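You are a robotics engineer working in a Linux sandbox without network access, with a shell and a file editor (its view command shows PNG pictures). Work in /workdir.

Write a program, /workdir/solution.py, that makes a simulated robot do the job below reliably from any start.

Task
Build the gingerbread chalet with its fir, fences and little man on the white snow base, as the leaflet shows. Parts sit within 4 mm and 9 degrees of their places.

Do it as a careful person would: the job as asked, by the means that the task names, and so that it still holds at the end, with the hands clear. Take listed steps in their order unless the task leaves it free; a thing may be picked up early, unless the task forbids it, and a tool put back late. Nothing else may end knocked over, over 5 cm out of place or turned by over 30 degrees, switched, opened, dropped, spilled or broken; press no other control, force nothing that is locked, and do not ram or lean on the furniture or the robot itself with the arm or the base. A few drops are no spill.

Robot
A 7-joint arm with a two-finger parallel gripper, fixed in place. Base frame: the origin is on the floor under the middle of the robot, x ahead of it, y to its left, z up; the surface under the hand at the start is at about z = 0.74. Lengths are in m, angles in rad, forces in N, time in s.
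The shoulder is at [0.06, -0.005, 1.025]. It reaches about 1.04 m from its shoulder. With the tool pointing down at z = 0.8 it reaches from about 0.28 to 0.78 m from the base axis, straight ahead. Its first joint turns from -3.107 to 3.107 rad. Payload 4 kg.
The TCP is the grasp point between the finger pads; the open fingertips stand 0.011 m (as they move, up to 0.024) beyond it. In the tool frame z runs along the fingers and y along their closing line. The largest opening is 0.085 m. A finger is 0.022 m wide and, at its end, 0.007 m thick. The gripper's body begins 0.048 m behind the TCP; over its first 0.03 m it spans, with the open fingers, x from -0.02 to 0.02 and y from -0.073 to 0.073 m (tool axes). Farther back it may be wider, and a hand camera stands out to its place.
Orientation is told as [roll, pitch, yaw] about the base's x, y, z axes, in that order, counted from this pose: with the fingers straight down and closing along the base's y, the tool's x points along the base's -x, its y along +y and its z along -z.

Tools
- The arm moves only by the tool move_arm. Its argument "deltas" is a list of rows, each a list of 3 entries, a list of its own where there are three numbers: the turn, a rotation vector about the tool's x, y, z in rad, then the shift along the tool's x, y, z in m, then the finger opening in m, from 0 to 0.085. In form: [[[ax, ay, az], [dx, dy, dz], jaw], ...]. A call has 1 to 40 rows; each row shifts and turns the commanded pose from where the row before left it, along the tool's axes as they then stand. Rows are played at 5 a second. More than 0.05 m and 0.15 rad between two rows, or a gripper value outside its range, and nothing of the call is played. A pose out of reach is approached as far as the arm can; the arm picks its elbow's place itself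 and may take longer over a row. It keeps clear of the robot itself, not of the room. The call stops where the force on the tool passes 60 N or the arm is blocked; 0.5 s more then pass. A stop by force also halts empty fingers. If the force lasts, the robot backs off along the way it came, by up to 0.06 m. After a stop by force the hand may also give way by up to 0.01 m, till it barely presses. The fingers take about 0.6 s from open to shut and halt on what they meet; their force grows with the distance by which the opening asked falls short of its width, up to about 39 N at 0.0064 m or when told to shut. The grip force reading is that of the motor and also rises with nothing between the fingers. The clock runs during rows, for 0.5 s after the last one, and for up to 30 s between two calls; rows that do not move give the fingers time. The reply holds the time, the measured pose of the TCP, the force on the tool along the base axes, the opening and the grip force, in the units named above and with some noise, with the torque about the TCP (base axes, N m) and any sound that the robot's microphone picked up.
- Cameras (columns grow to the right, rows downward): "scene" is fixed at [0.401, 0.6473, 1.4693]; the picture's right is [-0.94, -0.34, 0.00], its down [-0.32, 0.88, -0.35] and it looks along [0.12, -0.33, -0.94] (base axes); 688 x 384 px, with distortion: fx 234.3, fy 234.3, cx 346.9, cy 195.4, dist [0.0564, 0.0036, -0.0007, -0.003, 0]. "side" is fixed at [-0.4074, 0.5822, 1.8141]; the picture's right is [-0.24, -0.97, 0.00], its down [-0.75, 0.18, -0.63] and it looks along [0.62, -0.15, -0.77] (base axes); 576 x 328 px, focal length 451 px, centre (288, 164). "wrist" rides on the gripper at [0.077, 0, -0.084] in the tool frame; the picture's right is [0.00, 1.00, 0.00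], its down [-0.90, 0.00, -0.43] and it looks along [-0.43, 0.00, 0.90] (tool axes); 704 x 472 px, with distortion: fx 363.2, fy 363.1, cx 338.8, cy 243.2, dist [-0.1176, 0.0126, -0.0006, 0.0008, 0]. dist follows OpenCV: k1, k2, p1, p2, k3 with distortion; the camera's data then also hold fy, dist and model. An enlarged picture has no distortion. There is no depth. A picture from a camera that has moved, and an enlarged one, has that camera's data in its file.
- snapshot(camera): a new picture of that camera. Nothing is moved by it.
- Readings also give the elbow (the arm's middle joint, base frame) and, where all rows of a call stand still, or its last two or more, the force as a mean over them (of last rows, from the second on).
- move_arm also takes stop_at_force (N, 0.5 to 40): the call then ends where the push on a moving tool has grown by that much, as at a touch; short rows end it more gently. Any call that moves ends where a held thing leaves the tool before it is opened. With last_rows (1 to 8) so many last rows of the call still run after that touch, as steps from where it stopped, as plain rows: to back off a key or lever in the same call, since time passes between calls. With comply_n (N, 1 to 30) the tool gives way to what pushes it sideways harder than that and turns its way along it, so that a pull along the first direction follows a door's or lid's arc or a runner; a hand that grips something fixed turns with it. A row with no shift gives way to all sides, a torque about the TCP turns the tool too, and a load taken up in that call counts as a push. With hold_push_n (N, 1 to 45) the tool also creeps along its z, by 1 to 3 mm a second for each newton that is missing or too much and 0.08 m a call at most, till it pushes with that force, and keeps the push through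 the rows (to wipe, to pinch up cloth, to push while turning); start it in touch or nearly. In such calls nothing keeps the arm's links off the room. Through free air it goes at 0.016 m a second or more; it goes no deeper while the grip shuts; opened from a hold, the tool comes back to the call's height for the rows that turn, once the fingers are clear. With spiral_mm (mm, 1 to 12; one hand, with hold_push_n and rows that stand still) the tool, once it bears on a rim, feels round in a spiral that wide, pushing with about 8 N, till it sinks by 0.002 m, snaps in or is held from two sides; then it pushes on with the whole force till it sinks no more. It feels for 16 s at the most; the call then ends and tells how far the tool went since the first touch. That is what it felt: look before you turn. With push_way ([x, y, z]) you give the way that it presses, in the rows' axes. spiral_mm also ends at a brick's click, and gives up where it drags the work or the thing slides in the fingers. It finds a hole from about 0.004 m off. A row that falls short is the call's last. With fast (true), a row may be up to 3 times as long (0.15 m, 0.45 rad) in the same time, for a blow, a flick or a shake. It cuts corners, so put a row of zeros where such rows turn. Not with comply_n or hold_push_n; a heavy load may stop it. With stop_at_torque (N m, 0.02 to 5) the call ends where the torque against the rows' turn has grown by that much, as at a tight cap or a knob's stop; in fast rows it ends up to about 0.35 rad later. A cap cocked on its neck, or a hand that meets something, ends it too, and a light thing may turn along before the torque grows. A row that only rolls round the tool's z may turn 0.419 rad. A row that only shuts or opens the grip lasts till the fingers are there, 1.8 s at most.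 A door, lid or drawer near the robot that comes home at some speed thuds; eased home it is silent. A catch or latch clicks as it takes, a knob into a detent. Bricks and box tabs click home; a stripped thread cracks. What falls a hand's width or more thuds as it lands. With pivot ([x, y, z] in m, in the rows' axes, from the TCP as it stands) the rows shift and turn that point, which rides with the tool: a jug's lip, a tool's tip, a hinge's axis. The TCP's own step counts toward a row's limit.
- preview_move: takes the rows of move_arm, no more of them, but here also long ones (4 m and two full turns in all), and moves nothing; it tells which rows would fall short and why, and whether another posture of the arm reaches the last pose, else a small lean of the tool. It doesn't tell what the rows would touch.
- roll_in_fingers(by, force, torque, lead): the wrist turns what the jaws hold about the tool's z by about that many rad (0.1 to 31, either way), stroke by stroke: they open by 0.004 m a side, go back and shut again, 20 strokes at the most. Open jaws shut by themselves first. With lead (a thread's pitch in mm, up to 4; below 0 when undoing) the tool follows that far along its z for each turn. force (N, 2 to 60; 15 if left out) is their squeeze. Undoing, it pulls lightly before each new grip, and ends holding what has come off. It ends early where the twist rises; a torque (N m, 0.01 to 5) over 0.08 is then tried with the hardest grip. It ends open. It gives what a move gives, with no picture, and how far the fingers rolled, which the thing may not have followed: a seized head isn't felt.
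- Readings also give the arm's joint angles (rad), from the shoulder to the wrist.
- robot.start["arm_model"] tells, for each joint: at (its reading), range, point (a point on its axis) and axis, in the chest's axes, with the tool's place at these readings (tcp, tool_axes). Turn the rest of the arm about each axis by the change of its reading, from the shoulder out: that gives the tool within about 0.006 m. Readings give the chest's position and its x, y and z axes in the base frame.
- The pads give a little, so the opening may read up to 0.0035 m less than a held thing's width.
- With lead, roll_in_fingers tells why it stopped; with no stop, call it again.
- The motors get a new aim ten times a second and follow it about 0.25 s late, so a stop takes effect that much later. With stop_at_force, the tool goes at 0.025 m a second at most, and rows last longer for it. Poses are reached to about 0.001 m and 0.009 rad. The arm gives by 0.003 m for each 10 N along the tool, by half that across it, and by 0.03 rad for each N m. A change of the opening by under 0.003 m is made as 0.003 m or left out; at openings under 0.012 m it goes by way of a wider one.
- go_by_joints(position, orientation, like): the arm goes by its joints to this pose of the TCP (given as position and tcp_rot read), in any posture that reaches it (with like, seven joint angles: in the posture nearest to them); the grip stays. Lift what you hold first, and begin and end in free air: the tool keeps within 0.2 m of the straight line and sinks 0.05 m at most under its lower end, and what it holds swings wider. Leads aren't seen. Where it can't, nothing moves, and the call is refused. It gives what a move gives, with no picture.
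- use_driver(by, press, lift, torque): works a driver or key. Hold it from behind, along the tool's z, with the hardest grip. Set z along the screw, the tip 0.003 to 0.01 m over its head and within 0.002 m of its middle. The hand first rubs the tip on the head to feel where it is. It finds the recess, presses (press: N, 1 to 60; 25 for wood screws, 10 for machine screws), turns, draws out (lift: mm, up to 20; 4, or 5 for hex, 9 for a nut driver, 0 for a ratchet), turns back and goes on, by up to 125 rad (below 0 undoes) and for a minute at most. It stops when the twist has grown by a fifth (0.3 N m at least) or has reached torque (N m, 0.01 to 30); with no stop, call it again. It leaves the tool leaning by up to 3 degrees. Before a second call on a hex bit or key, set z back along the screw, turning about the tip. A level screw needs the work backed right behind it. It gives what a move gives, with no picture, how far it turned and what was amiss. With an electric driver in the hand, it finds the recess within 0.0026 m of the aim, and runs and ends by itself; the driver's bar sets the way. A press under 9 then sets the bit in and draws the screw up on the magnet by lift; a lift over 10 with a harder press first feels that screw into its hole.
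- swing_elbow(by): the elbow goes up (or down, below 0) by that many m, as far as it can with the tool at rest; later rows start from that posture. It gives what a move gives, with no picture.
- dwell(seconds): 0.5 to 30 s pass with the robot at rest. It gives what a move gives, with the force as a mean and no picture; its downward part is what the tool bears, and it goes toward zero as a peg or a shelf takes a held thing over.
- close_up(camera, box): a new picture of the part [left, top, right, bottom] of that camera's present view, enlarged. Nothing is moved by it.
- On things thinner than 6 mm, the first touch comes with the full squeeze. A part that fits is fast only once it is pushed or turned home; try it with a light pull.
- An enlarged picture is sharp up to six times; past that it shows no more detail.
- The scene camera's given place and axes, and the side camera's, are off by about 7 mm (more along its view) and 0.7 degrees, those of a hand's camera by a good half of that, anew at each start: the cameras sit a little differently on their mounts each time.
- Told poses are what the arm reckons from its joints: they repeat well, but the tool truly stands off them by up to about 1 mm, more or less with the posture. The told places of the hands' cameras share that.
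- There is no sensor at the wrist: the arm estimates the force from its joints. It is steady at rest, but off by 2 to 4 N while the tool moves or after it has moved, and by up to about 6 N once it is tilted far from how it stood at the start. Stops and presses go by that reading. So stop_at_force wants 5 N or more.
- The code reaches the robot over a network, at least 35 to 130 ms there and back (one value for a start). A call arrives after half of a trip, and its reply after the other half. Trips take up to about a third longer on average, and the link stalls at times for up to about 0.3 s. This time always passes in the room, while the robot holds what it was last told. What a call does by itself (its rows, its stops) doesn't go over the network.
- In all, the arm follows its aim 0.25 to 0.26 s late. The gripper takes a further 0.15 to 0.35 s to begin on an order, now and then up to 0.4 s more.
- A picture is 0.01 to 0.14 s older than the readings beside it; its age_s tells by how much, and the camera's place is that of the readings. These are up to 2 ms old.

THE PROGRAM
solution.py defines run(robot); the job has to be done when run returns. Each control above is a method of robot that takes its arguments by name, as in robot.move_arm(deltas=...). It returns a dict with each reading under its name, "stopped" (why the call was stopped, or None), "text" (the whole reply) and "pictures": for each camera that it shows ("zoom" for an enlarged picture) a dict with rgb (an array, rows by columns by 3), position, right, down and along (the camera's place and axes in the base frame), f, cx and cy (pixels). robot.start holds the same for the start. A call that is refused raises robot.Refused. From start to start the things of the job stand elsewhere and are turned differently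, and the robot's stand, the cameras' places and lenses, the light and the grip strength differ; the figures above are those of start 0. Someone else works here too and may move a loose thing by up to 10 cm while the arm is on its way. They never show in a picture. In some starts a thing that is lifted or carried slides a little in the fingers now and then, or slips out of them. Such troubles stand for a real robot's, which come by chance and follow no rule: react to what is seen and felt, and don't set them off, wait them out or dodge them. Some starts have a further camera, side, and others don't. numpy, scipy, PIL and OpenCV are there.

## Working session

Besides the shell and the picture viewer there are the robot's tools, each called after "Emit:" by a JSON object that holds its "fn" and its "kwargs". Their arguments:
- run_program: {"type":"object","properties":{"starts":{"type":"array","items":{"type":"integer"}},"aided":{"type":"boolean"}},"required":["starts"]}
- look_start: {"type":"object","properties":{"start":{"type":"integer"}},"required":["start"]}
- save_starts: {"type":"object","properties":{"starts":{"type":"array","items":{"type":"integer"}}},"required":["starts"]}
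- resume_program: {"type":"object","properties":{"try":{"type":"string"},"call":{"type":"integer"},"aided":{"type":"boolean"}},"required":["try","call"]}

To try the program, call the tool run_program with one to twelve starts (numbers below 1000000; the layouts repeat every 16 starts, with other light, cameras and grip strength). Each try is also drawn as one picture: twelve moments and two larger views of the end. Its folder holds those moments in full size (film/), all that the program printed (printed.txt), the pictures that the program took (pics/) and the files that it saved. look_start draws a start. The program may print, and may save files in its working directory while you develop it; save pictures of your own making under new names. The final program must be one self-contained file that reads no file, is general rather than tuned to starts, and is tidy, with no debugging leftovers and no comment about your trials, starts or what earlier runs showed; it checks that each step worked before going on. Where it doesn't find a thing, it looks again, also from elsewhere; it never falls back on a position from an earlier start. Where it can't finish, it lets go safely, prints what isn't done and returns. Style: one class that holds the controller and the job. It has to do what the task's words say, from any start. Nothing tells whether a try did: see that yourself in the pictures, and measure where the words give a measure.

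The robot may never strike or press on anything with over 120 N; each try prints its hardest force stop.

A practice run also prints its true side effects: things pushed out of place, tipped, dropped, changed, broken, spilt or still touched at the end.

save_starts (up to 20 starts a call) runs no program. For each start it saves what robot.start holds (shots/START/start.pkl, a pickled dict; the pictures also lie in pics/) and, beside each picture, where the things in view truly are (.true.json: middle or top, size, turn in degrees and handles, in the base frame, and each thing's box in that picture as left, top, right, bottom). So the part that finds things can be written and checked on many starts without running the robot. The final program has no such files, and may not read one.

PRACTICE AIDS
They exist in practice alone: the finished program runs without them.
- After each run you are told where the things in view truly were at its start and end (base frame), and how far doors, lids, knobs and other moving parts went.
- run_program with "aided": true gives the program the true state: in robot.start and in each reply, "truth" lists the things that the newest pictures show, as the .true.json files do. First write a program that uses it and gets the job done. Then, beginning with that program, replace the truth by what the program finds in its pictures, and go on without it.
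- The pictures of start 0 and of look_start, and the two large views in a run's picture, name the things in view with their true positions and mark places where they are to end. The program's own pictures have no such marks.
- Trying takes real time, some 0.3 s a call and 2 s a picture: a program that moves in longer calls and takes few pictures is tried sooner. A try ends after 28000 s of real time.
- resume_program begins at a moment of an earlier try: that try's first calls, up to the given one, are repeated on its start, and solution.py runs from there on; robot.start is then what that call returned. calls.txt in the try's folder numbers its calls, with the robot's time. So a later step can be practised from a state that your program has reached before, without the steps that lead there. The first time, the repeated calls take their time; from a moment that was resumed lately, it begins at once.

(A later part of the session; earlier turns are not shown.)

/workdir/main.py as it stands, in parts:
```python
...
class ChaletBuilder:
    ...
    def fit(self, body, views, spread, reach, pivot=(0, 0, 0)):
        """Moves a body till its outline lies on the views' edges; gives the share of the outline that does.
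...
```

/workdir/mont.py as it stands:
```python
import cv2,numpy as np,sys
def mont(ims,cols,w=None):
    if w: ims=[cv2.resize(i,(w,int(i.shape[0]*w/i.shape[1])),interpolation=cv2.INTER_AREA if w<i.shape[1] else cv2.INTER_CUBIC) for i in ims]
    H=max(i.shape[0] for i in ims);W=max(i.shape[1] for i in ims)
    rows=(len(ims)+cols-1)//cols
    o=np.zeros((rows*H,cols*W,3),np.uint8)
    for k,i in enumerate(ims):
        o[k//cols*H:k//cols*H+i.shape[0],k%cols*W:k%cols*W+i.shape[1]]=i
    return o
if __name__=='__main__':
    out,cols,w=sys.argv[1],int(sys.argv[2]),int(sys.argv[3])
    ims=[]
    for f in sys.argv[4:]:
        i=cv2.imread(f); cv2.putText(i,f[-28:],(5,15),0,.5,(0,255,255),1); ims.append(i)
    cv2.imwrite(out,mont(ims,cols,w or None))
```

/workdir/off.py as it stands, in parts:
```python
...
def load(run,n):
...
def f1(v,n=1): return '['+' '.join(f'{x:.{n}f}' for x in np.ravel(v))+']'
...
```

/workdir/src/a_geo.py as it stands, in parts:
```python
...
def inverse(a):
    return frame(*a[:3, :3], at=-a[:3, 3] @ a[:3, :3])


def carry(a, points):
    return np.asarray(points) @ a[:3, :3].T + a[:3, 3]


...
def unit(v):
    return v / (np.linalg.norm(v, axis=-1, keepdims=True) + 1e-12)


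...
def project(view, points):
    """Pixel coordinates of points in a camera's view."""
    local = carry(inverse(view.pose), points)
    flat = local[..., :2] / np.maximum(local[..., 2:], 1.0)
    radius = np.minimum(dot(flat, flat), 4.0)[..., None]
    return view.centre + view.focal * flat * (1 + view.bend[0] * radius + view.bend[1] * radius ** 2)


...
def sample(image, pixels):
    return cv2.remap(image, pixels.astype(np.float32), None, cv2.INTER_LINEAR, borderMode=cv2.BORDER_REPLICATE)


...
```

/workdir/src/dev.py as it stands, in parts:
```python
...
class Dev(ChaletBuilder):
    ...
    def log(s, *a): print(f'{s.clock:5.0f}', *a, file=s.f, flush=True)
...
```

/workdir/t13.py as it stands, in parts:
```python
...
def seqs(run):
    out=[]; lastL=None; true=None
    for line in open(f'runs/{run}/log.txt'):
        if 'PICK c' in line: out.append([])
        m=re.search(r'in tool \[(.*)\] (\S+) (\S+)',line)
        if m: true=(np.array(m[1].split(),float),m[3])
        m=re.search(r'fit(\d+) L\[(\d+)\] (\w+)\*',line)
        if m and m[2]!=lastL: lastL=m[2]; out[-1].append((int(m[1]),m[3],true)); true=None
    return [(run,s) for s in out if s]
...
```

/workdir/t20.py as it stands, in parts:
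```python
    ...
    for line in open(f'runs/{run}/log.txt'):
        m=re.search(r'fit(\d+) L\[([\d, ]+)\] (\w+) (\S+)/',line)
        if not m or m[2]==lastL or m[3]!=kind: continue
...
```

View /workdir/v/a.jpg

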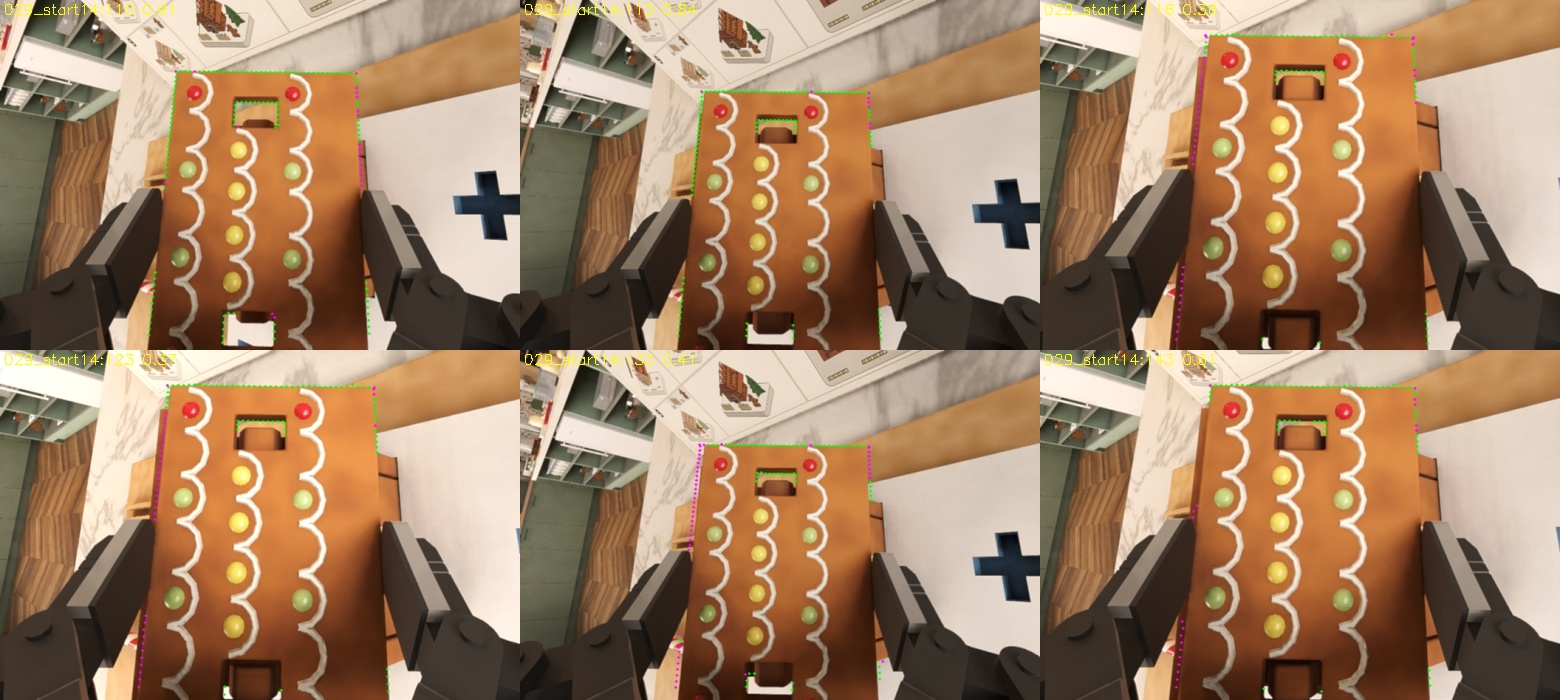

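```bash
cd /workdir; export OMP_NUM_THREADS=1; cat > t24.py <<'E'
from off import *
import re
ims=[]; cand=[]
for run in sys.argv[1:]:
    lastL=None
    for line in open(f'runs/{run}/log.txt'):
        m=re.search(r'fit(\d+) L\[([\d, ]+)\] (\w+) (\S+)/',line)
        if not m or m[2]==lastL or m[3]!='roof' or float(m[4])<.8: continue
        lastL=m[2]; d=pickle.load(open(f'runs/{run}/F{int(m[1]):03d}.pk','rb')); P=d['state']['parts'][d['who']][0]
        ray=unit(carry(inverse(P),d['views'][-1]['pose'][:3,3])-(0,39,0)); cand.append((ray[2],run,int(m[1])))
cand.sort()
for a,run,n in cand[::-1][:5]+cand[:1]:
    c,b,views,d=load(run,n); v=views[-1]; r=c.fit(b,views,d['spread'],d['reach'],d['pivot'])
    k=4; W=62; H=82
    x,y=np.meshgrid(np.arange(-W*k,W*k)/k,H-np.arange((H+4)*k)/k)
    im=sample(np.float32(v.rgb[:,:,::-1]),project(v,carry(b.pose,np.dstack([x,y,np.full(x.shape,4.3*np.sign(a))]))))
    B,G,R=np.log(im+12).transpose(2,0,1); rg=R-G; med=np.median(rg); out=[]
    for name,m in (('red',rg>med+.25),('lg',(rg<med-.25)&(G-B>.2))):
        m=cv2.morphologyEx(np.uint8(m),cv2.MORPH_CLOSE,np.ones((3,3))); m=cv2.morphologyEx(m,cv2.MORPH_OPEN,np.ones((9,9)))
        n_,lab,st,cen=cv2.connectedComponentsWithStats(m)
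        for j in range(1,n_):
            if 200<st[j,4]<900: out.append(f'({cen[j,0]/k-W:.1f},{H-cen[j,1]/k:.1f} r{np.sqrt(st[j,4]/np.pi)/k:.1f} {f1(np.median(im[lab==j],axis=0)[::-1]*c.balance,0)})')
    print(run[-2:],f'{a:.2f}',' '.join(out) if len(ims)<3 else '')
    im=np.uint8(np.clip(im,0,255)).copy(); cv2.putText(im,f'{run[-2:]}:{n} {a:.2f} {r:.2f}',(3,14),0,.5,(0,0,255),1); ims.append(im)
cv2.imwrite('v/a.jpg',np.vstack([np.hstack(ims[:3]),np.hstack(ims[3:])]))
E
python3 t24.py $(ls runs | grep -E '^02[89]' | tr '\n' ' ')
```

```text
14 0.98 (-47.3,69.2 r2.8 [152 29 29]) (-47.5,27.4 r2.9 [158 31 31]) (-15.7,69.1 r3.3 [135 140 81]) (16.2,68.9 r3.4 [147 151 91]) (-24.0,49.3 r3.1 [173 153 68]) (-8.0,49.1 r3.2 [175 156 69]) (8.1,49.0 r3.2 [182 164 75]) (23.9,49.0 r3.2 [183 165 75]) (35.3,37.7 r2.8 [169 135 92]) (-16.0,27.2 r3.4 [141 146 88]) (16.0,27.0 r3.4 [156 160 101]) (35.6,-2.0 r3.8 [180 148 103])
13 0.98 (47.4,68.9 r2.8 [108 23 24]) (47.5,27.2 r2.8 [102 22 23]) (-16.0,69.0 r3.4 [101 114 69]) (16.1,68.9 r3.4 [104 119 74]) (-23.7,48.9 r3.3 [135 122 55]) (-7.8,48.9 r3.3 [137 125 57]) (8.2,48.9 r3.3 [131 119 53]) (24.2,48.9 r3.3 [132 120 53]) (-15.8,27.1 r3.4 [96 106 64]) (16.1,27.2 r3.4 [86 96 56]) (-42.2,-1.9 r2.8 [140 108 71])
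t9 0.98 (-48.0,69.0 r2.9 [122 22 23]) (-48.0,27.0 r2.8 [128 24 25]) (51.2,80.3 r2.1 [133 99 64]) (-16.3,69.1 r3.5 [111 115 65]) (15.9,69.1 r3.4 [116 119 68]) (51.1,45.4 r4.2 [131 98 64]) (-24.3,49.1 r3.3 [142 123 52]) (-8.3,49.1 r3.3 [142 122 51]) (7.8,49.1 r3.3 [151 132 57]) (23.8,49.0 r3.3 [153 135 59]) (-16.3,27.0 r3.4 [111 114 65]) (15.8,26.9 r3.4 [126 129 79]) (51.1,-0.9 r2.9 [139 106 71])
t9 0.98 
t9 0.98 
15 -0.63 
```

View /workdir/v/a.jpg

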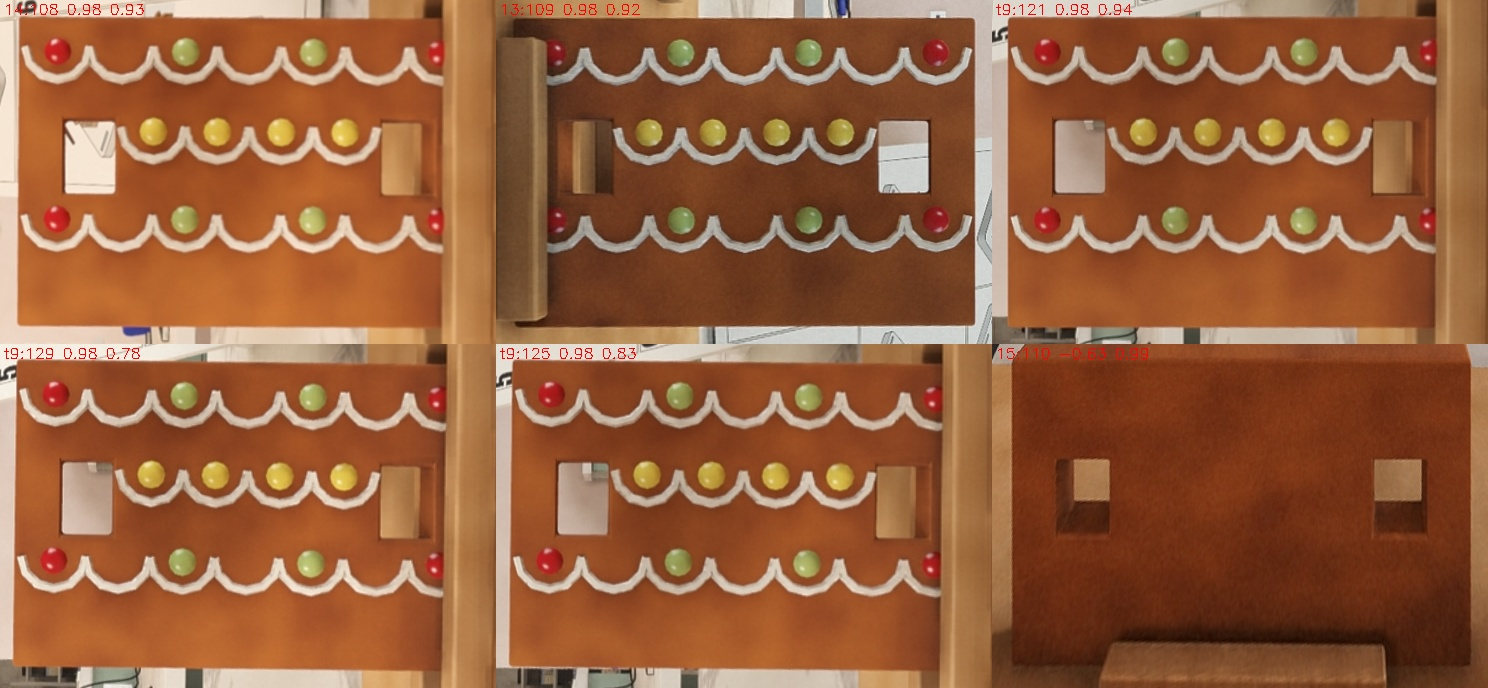

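```bash
cd /workdir; ls; wc -l src/*.py; cat mk.py; cat src/a_geo.py
```

```text
a.txt
a1.txt
a2.txt
cal14.npy
cal14b.npy
cal_multi.pk
calib0.py
calib1.py
calib2.py
calib3.py
fing1.py
layouts.py
lib0.py
m1.py
m2.py
main.py
meas.py
mk.py
mont.py
n2.txt
new13.txt
off.py
old13.txt
pics
rect1.py
runs
sc.py
scan.py
shots
show.py
solution.py
src
src_bak3
src_bak5
src_bak6
start0
t1.py
t10.py
t11.py
t12.py
t13.py
t14.py
t15.py
t16.py
t17.py
t18.py
t19.py
t2.py
t20.py
t21.py
t22.py
t23.py
t24.py
t3.py
t4.py
t5.py
t6.py
t7.py
t8.py
t9.py
tcol.py
tplan.py
truth.py
tspot.py
v
  378 src/a_geo.py
  486 src/b_cls.py
  399 src/c_job.py
  112 src/dev.py
    7 src/exp1.py
   14 src/exp2.py
 1396 total
import sys
main=''.join(open('src/'+f).read() for f in ('a_geo.py','b_cls.py','c_job.py'))
open('main.py','w').write(main)
extra=''.join(open('src/'+f+'.py').read() for f in sys.argv[1:])
open('solution.py','w').write(main+extra)
"""Builds the gingerbread chalet on the snow base.

Every thing is modelled as a prism. The prisms' outlines are fitted to the edges in the wrist
camera's pictures, and the same prisms keep the hand clear of what stands around.
Lengths are in mm, angles in rad, and poses are 4 x 4 matrices.
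"""
from functools import lru_cache
from itertools import product
from types import SimpleNamespace as Record

import cv2
import numpy as np
from scipy.ndimage import gaussian_filter1d
from scipy.optimize import least_squares
from scipy.spatial.transform import Rotation


# ---------------------------------------------------------------------------------- geometry

def pose(at=(0, 0, 0), turn=(0, 0, 0)):
    """The pose with this origin and this rotation vector."""
    result = np.eye(4)
    result[:3, :3] = cv2.Rodrigues(np.array(turn, float))[0]
    result[:3, 3] = at
    return result


def frame(x, y, z, at=(0, 0, 0)):
    """The pose with these axes and this origin."""
    result = np.eye(4)
    result[:3] = np.column_stack([x, y, z, at])
    return result


def inverse(a):
    return frame(*a[:3, :3], at=-a[:3, 3] @ a[:3, :3])


def carry(a, points):
    return np.asarray(points) @ a[:3, :3].T + a[:3, 3]


def shifted(a, by):
    return pose(by) @ a


def difference(a, b):
    """The shift and the turn that lead from pose a to pose b, in a's axes."""
    step = inverse(a) @ b
    return np.r_[step[:3, 3], Rotation.from_matrix(step[:3, :3]).as_rotvec()]


def between(a, b, share):
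    step = difference(a, b) * share
    return a @ pose(step[:3], step[3:])


def unit(v):
    return v / (np.linalg.norm(v, axis=-1, keepdims=True) + 1e-12)


def dot(a, b):
    return (a * b).sum(-1)


def rectangle(width, height, x=0.0, y=0.0):
    return [(x + i * width / 2, y + j * height / 2) for i, j in ((-1, -1), (1, -1), (1, 1), (-1, 1))]


def arc(x, y, radius, first, last, count):
    angles = np.radians(np.linspace(first, last, count))
    return [(x + radius * np.cos(a), y + radius * np.sin(a)) for a in angles]


def mirrored(half):
    """A whole outline from its right half."""
    return list(half) + [(-x, y) for x, y in half[::-1] if x > 1e-6]


def prism(loops, low, high, bevel=0.0, spacing=2.0, marks=()):
    """An outline in x and y (the first loop, less the others), drawn out along z.

    It holds samples of its edges, each with its direction and the normals of its two faces, and samples of the
    round marks on both its faces, each given by a point, a direction, a radius and a colour.
    """
    loops = [np.array(loop, float) for loop in loops]
    starts, ends, samples = [], [], []
    for k, loop in enumerate(loops):
        depth = sum(cv2.pointPolygonTest(np.float32(other), tuple(loop[0]), False) > 0
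                    for j, other in enumerate(loops) if j != k)
        if (cv2.contourArea(np.float32(loop), True) > 0) == bool(depth % 2):
            loop = loop[::-1]
        starts.append(loop)
        ends.append(np.roll(loop, -1, 0))
        sides = np.c_[ends[-1] - loop, np.zeros(len(loop))]
        normals = unit(np.cross(sides, (0, 0, 1)))
        for corner, side, normal, before in zip(loop, sides, normals, np.roll(normals, 1, 0)):
            edges = [((*corner, z), side, (0, 0, cap)) for z, cap in ((low, -1), (high, 1))]
            if np.cross(before, normal)[2] > 0:
                edges.append(((*corner, low), np.array([0, 0, high - low]), before))
            for start, along, other in edges:
                count = max(1, round(np.linalg.norm(along) / spacing))
                share = (np.arange(count)[:, None] + 0.5) / count
                facts = np.r_[unit(along), normal, other, k > 0 and other[2] == 1, np.zeros(4)]
                samples.append(np.c_[start + share * along, np.tile(facts, (count, 1))])
    for (point, along, radius, colour), face, way in product(marks, (-1, 1), (-1, 1)):
        samples.append(np.r_[np.multiply(point, (1, 1, face)), np.multiply(along, way), np.zeros(7), radius, colour])
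    starts, samples = np.vstack(starts), np.vstack(samples)
    corners = np.vstack([np.c_[starts, np.full(len(starts), z)] for z in (low, high)])
    return Record(loops=loops, starts=starts, sides=np.vstack(ends) - starts, bevel=bevel, corners=corners,
                  low=corners.min(0), high=corners.max(0), middle=(corners.min(0) + corners.max(0)) / 2,
                  points=samples[:, :3], along=samples[:, 3:6], faces=(samples[:, 6:9], samples[:, 9:12]),
                  hole_rim=samples[:, 12] > 0, radius=samples[:, 13], tone=samples[:, 14:] + 12,
                  cloud=np.vstack([samples[samples[:, 13] == 0, :3], corners]))


def covers(shape, points):
    """Which of the points lie within the prism's outline."""
    offset = points[:, None, :2] - shape.starts
    crossing = (offset[..., 1] < 0) != (offset[..., 1] < shape.sides[:, 1])
    left = offset[..., 0] * shape.sides[:, 1] < offset[..., 1] * shape.sides[:, 0]
    return (crossing & (left == (shape.sides[:, 1] > 0))).sum(1) % 2 == 1


def nearest(shape, points, limit):
    """The least distance of the points from the prism (below 0 inside), up to the limit."""
    points = points[((points > shape.low - limit) & (points < shape.high + limit)).all(1)]
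    if not len(points):
        return limit
    offset = points[:, None, :2] - shape.starts
    share = np.clip(dot(offset, shape.sides) / dot(shape.sides, shape.sides), 0, 1)
    across = np.linalg.norm(offset - share[..., None] * shape.sides, axis=2).min(1)
    across[covers(shape, points)] *= -1
    along = np.maximum(shape.low[2] - points[:, 2], points[:, 2] - shape.high[2])
    outside = np.hypot(np.maximum(across, 0), np.maximum(along, 0))
    return min(limit, (outside + np.minimum(np.maximum(across, along), 0)).min())


def clearance(movers, others, limit=12.0):
    """The least distance between two groups of bodies, up to the limit."""
    for bodies, targets in ((movers, others), (others, movers)):
        cloud = np.vstack([carry(body.pose, body.shape.cloud) for body in bodies])
        corners = np.vstack([carry(body.pose, body.shape.corners) for body in targets])
        cloud = cloud[((cloud > corners.min(0) - limit) & (cloud < corners.max(0) + limit)).all(1)]
        for body in targets:
            limit = nearest(body.shape, carry(inverse(body.pose), cloud), limit)
            if limit <= 0:
                return limit
    return limit


def first_hits(bodies, eye, rays):
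    """For each ray from the eye, the number of the first body that it meets (or -1), and how far off."""
    which, distance = np.full(len(rays), -1), np.full(len(rays), np.inf)
    for k, body in enumerate(bodies):
        shape, origin = body.shape, carry(inverse(body.pose), eye)
        local = rays @ body.pose[:3, :3] + 1e-9
        bounds = np.stack([(shape.low - origin) / local, (shape.high - origin) / local])
        enter, leave = bounds.min(0), bounds.max(0)
        near = np.flatnonzero((enter.max(1) < leave.min(1)) & (leave.min(1) > 0))
        if not len(near):
            continue
        way, enter, leave = local[near], enter[near, 2], leave[near, 2]
        offset = shape.starts - origin[:2]
        slant = way[:, :1] * shape.sides[:, 1] - way[:, 1:2] * shape.sides[:, 0] + 1e-12
        far = (offset[:, 0] * shape.sides[:, 1] - offset[:, 1] * shape.sides[:, 0]) / slant
        share = (offset[:, 0] * way[:, 1:2] - offset[:, 1] * way[:, :1]) / slant
        met = (share >= 0) & (share <= 1) & (far > np.maximum(enter, 0)[:, None]) & (far < leave[:, None])
        far = np.where(met, far, np.inf).min(1)
        far = np.where((enter > 0) & covers(shape, origin + enter[:, None] * way), enter, far)
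        nearer = far < distance[near]
        which[near[nearer]], distance[near[nearer]] = k, far[nearer]
    return which, distance


def project(view, points):
    """Pixel coordinates of points in a camera's view."""
    local = carry(inverse(view.pose), points)
    flat = local[..., :2] / np.maximum(local[..., 2:], 1.0)
    radius = np.minimum(dot(flat, flat), 4.0)[..., None]
    return view.centre + view.focal * flat * (1 + view.bend[0] * radius + view.bend[1] * radius ** 2)


def in_picture(view, pixels, margin=1):
    return ((pixels >= margin) & (pixels <= view.size - 1 - margin)).all(-1)


def tint(rgb):
    """Colours as two ratios and a brightness; shade changes the ratios but little."""
    red, green, blue = np.log(np.maximum(rgb, 0) + 12.0).T
    return np.c_[red - green, green - blue, 0.25 * green]


def sample(image, pixels):
    return cv2.remap(image, pixels.astype(np.float32), None, cv2.INTER_LINEAR, borderMode=cv2.BORDER_REPLICATE)


# ----------------------------------------------------------------------------------- the kit
# A flat part's own axes: x across it, y up from the middle of its foot, z out of its front.
# The base's and the board's axes: z up from the middle of the top, the front towards -y.

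UP = np.array([0.0, 0.0, 1.0])
UPRIGHT = pose(turn=(np.pi / 2, 0, 0))
ABOUT_FACE = pose(turn=(0, np.pi, 0))
TABLE_HEIGHT, BOARD_THICKNESS, BASE_THICKNESS, SLOT_DEPTH, RAIL_HEIGHT = 740.0, 12.0, 26.0, 12.0, 8.0
GABLE_HEIGHT, ROOF_WIDTH, CANDY_RADIUS = 107.0, 78.0, 6.5

COLOURS = dict(ginger=(140, 78, 42), man=(160, 114, 58), board=(165, 135, 100), rail=(150, 116, 82),
               cream=(160, 146, 122), green=(72, 110, 55), chocolate=(48, 34, 26), candy=(160, 100, 106),
               snow=(183, 185, 189), slot=(30, 45, 65), marble=(172, 170, 168))

FIR_SIDE = [(15, 0), (15, 16), (30.6, 16), (19, 37), (25.5, 37), (14.1, 58), (19.6, 58)]
PICKETS = [corner for x in (21, 7) for corner in
           ((x + 5.4, 30.3), (x + 5.4, 35.8), (x, 41.3), (x - 5.4, 35.8), (x - 5.4, 30.3))]
OUTLINES = dict(
    gable=[mirrored([(45, 0), (45, 62), (30, 77), (35.3, 82), (36.8, 87), (29.3, 94), (24.6, 92.6),
                     (19.4, 87.6), (0, GABLE_HEIGHT)])],
    wall=[rectangle(68, 58, y=29)],
    door=[mirrored([(14, 0)] + arc(0, 40, 14, 0, 90, 7))],
    roof=[rectangle(116, ROOF_WIDTH, y=39), rectangle(13, 19, -40, 43), rectangle(13, 19, 40, 43)],
    lower_fir=[mirrored(FIR_SIDE + [(10.2, 76), (4.4, 76), (4.4, 43)])],
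    upper_fir=[mirrored([(4.4, 44), (4.4, 0)] + FIR_SIDE + [(0, 94)])],
    fence=[mirrored([(28, 0), (28, 30.3)] + PICKETS)],
    man=[mirrored([(15, 0), (15, 16), (17, 19), (9.6, 37.7), (10.3, 42.2), (21, 39.3), (24, 42.4), (23, 47)]
                  + arc(0, 60.5, 10.3, -56, 90, 7))],
)
RED, YELLOW, WHITE = (165, 35, 40), (185, 160, 70), COLOURS["snow"]
BAUBLES = [((side * x, y, 4.6), UP, 2.2, colour) for side in (-1, 1)
           for x, y, colour in ((17.7, 23, RED), (14.3, 42.5, YELLOW), (10.2, 62, WHITE))]
ICING = ([((side * 10.4, y, 4.3), (0, 1, 0), 0.8, WHITE) for side in (-1, 1) for y in range(16, 40, 4)]
         + [((10.3 * x, 40 + 10.3 * y, 4.3), (-y, x, 0), 0.8, WHITE) for x, y in arc(0, 0, 1, 10, 170, 9)])
KNOB = [((0, 34.3, 4.2), (x, y, 0), 2.75, YELLOW) for x, y in arc(0, 0, 1, 0, 135, 4)]
MARKS = dict(door=ICING + KNOB, lower_fir=BAUBLES, upper_fir=BAUBLES)
SHAPES = {kind: prism(loops, -half, half, 1.5, marks=MARKS.get(kind, ())) for kind, loops in OUTLINES.items()
          for half in [5 if kind in ("gable", "wall") else 4]}
SHAPES["candy"] = prism([arc(0, 0, CANDY_RADIUS, 0, 337.5, 16)], -55, 55, spacing=4)

CROSS = [(78 + x, 35 + y) for x, y in mirrored([(4.4, -15.4), (4.4, -4.4), (15.4, -4.4), (15.4, 4.4),
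                                                (4.4, 4.4), (4.4, 15.4)])]
BASE_RIM = [corner for k, (x, y) in enumerate(((1, 1), (-1, 1), (-1, -1), (1, -1)))
            for corner in arc(100 * x, 70 * y, 20, 90 * k, 90 * k + 90, 5)]
BASE = prism([BASE_RIM, rectangle(90.8, 90.8, -30, 30), rectangle(69.2, 69.2, -30, 30), CROSS,
              rectangle(28.8, 8.8, -30, -23.5), rectangle(56.8, 8.8, -78, -70), rectangle(56.8, 8.8, 18, -70),
              rectangle(30.8, 8.8, 78, -50)], -BASE_THICKNESS, 0, bevel=1.5)
SLOT_FLOOR = prism([rectangle(220, 156)], -SLOT_DEPTH, -0.3, spacing=30)
BOARD = prism([rectangle(778, 299)], -BOARD_THICKNESS, 0, bevel=1.5, spacing=8)
TABLE = prism([rectangle(3000, 3000)], TABLE_HEIGHT - 50, TABLE_HEIGHT, spacing=3000)
LEAFLET_ROOM = prism([[(152, -12), (700, -12), (700, 268), (264, 268)]], -400, 330, spacing=10)
SIDEWAYS = frame((0, 1, 0), (0, 0, 1), (1, 0, 0))


def in_slot(x, y, heading=0.0):
    return pose((x, y, -SLOT_DEPTH), (0, 0, heading)) @ UPRIGHT


def on_slope(heading):
    ridge = pose((-30, 30, GABLE_HEIGHT - SLOT_DEPTH), (0, 0, heading))
    return ridge @ pose(turn=(np.pi / 4, 0, 0)) @ pose((0, -ROOF_WIDTH - 1, 4))


ON_RIDGE = pose((-30, 30, GABLE_HEIGHT - SLOT_DEPTH + 7.5)) @ UPRIGHT

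# The leaflet's steps: the kind of part, its colour, its stands on the board, its places on the base.
STEPS = (
    ("gable", "ginger", ((-200, 40), (-200, 95)), (in_slot(-30, 70), in_slot(-30, -10))),
    ("wall", "ginger", ((-200, -15), (-200, -70)), (in_slot(-70, 30, -np.pi / 2), in_slot(10, 30, np.pi / 2))),
    ("door", "chocolate", ((300, 70),), (in_slot(-30, -23.5),)),
    ("roof", "ginger", ((-320, 20), (-320, 80)), (on_slope(-np.pi / 2), on_slope(np.pi / 2))),
    ("candy", "candy", ((-320, -50),), (ON_RIDGE,)),
    ("lower_fir", "green", ((185, 40),), (in_slot(78, 35),)),
    ("upper_fir", "green", ((185, 95),), (in_slot(78, 35, np.pi / 2),)),
    ("fence", "cream", ((300, -40), (300, 15)), (in_slot(-78, -70), in_slot(18, -70))),
    ("man", "man", ((185, -45),), (in_slot(78, -50),)),
)
TWO_FACED = ("gable", "wall", "candy", "lower_fir", "upper_fir")

# Grips by the faces: a cost, the spot (x, y) between the pads, how far past it the fingertips may reach.
FACE_GRIPS = dict(
    gable=((0, (0, 80), (18, 12)),),
    wall=((0, (0, 44), (16, 10)),),
    roof=((0, (0, 50), (10, 0)),),
    lower_fir=((0, (0, 54), (16, 10, 4)),),
    upper_fir=((0, (0, 84), (5, 3)), (0.3, (-18, 50), (12, 4)), (0.3, (18, 50), (12, 4))),
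    fence=((0, (0, 30), (10, 7, 4)),),
    man=((0, (0, 48), (14, 8)),),
)
# Grips by the side edges: a cost, the spot (y, z), the width there, how far past it the fingertips may reach.
EDGE_GRIPS = dict(
    door=((0, (34, 4), 28, (10, 6, 3)), (0.2, (34, 7), 28, (10, 6, 3))),
    fence=((0.3, (29, 0), 56, (9, 6, 3)),),
)
# How far a held part may be off in the fingers (across, down, turned): once picked, and from look to look.
FIRST_PLAY, PLAY = (1.2, 0.7, 0.015), (0.25, 1.5, 0.025)
BACK_OFF, HOVER, TAKING_ROOM, LEAVING_ROOM = 55.0, 20.0, 14.0, 9.0


def gate(height, corner=(0, 0, 0), tilt=0.0, lean=0.0, wall=1, faces=(1, -1), beside=0.0, room=1.2):
    """A tight spot on a part's way down, met at this height over its seat, and passed with one corner ahead.

    The part is tilted in its plane and leant out of it, so that the corner dips in with some room; it is then
    drawn against the walls and set upright. The end wall lies outward of the corner (wall 1) or inward (-1).
    The part may lean towards the given faces, and is kept beside its line by the given distance.
    """
    return Record(height=height, corner=np.array(corner, float), tilt=tilt, lean=lean, wall=wall, faces=faces,
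                  beside=beside, room=room)


def spot_at(seat, stance=np.eye(4), gates=(), risk=0.0, place=None, drop=0.0):
    """Where a part can be: a seat (y leads out of it), the part's stance in the seat's axes, the gates on the way in.

    A spot on the base has its place in the base's axes. The drop tells how far over its seat the part is let go.
    """
    return Record(seat=seat, stance=stance, gates=gates, risk=risk, place=place, drop=drop)


GATES = dict(
    gable=[gate(SLOT_DEPTH, (45, 0, 5), 0.04, 0.26)],
    wall=[gate(88), gate(72), gate(SLOT_DEPTH, (0, 0, 5), lean=0.26)],
    door=[gate(SLOT_DEPTH, (14, 0, 4), 0.12, 0.3, faces=(1,))],
    roof=[gate(11.5, beside=-1.2)],
    candy=[],
    lower_fir=[gate(SLOT_DEPTH, (15, 0, 4), 0.11, 0.3)],
    upper_fir=[gate(76, (4.4, 0, 0), 0.28, wall=-1, beside=3), gate(32, (0, 44, 4), lean=0.28),
               gate(SLOT_DEPTH, (15, 0, 0), 0.06)],
    fence=[gate(SLOT_DEPTH, (28, 0, 4), 0.06, 0.3)],
    man=[gate(SLOT_DEPTH, (15, 0, 4), 0.11, 0.3)],
)


# ---------------------------------------------------------------------------------- the hand

TOOL_DOWN = np.diag([-1.0, 1.0, -1.0])
WIDEST, PAD_LENGTH, PAD_WIDTH = 85.0, 37.5, 22.0
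LENGTHWISE = frame((1, 0, 0), (0, 0, 1), (0, -1, 0))
HAND_BODY = (
    (prism([mirrored([(20, -48), (40, -80), (40, -93)])], -20, 20, spacing=4), SIDEWAYS),
    (prism([arc(0, 0, 40, 0, 330, 12)], -250, -92, spacing=8), np.eye(4)),
    (prism([arc(0, 0, 52, 0, 315, 8)], -360, -250, spacing=12), np.eye(4)),
    (prism([[(35, -128), (35, -115), (62, -100), (58, -90), (88, -76), (100, -104)]], -15, 15, spacing=4),
     LENGTHWISE),
    (prism([rectangle(47, 100, x=58.5)], -172, -132, spacing=6), np.eye(4)),
    (prism([rectangle(23, 32, x=-43.5)], -126, -80, spacing=4), np.eye(4)),
)


def fingertip(gap):
    """How far the fingertips stand beyond the TCP at this opening."""
    return np.sqrt(57.1 ** 2 - (gap / 2 - 4.9) ** 2) - 32


def pad_corner(tilt):
    """How much lower than the middle of its tip a pad reaches when it is tilted in its plane."""
    return max(7.5 * abs(np.sin(tilt)), 11 * abs(np.sin(tilt)) - 3.5 * np.cos(tilt))


@lru_cache(maxsize=None)
def finger_shapes(gap):
    """The pads, the fingers' backs and their linkages at this opening, with their poses in the tool's axes."""
    half, tip, shut = gap / 2, fingertip(gap), 1 - gap / WIDEST
    out, back = 62 - 7 * shut, -88 + 26 * shut
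    pad = prism([mirrored([(7.5, tip), (11, tip - 3.5), (11, tip - PAD_LENGTH)])], half, half + 7)
    finger = prism([[(half + 7, tip - 6), (half + 13, tip - 10), (half + 14, tip - 38), (half + 7, tip - 38)]], -8, 8)
    linkage = prism([[(half + 1.5, tip - 39), (half + 14, tip - 37), (half + 30, tip - 43), (half + 34, tip - 52),
                      (out + 8, back), (out, back - 9), (8, -90), (8, -72)]], -20, 20, spacing=3)
    return [(shape, pose(turn=(0, 0, turn)) @ axes) for turn in (0, np.pi)
            for shape, axes in ((pad, LENGTHWISE), (finger, SIDEWAYS), (linkage, SIDEWAYS))]


def solid(shape, where, colour=None):
    return Record(shape=shape, pose=where, colour=colour)


def hand(tool, gap, whole=True):
    """The hand's bodies at this pose and opening; only the fingers and the palm unless whole."""
    shapes = finger_shapes(int(round(gap))) + list(HAND_BODY if whole else HAND_BODY[:1])
    return [solid(shape, tool @ where) for shape, where in shapes]
```

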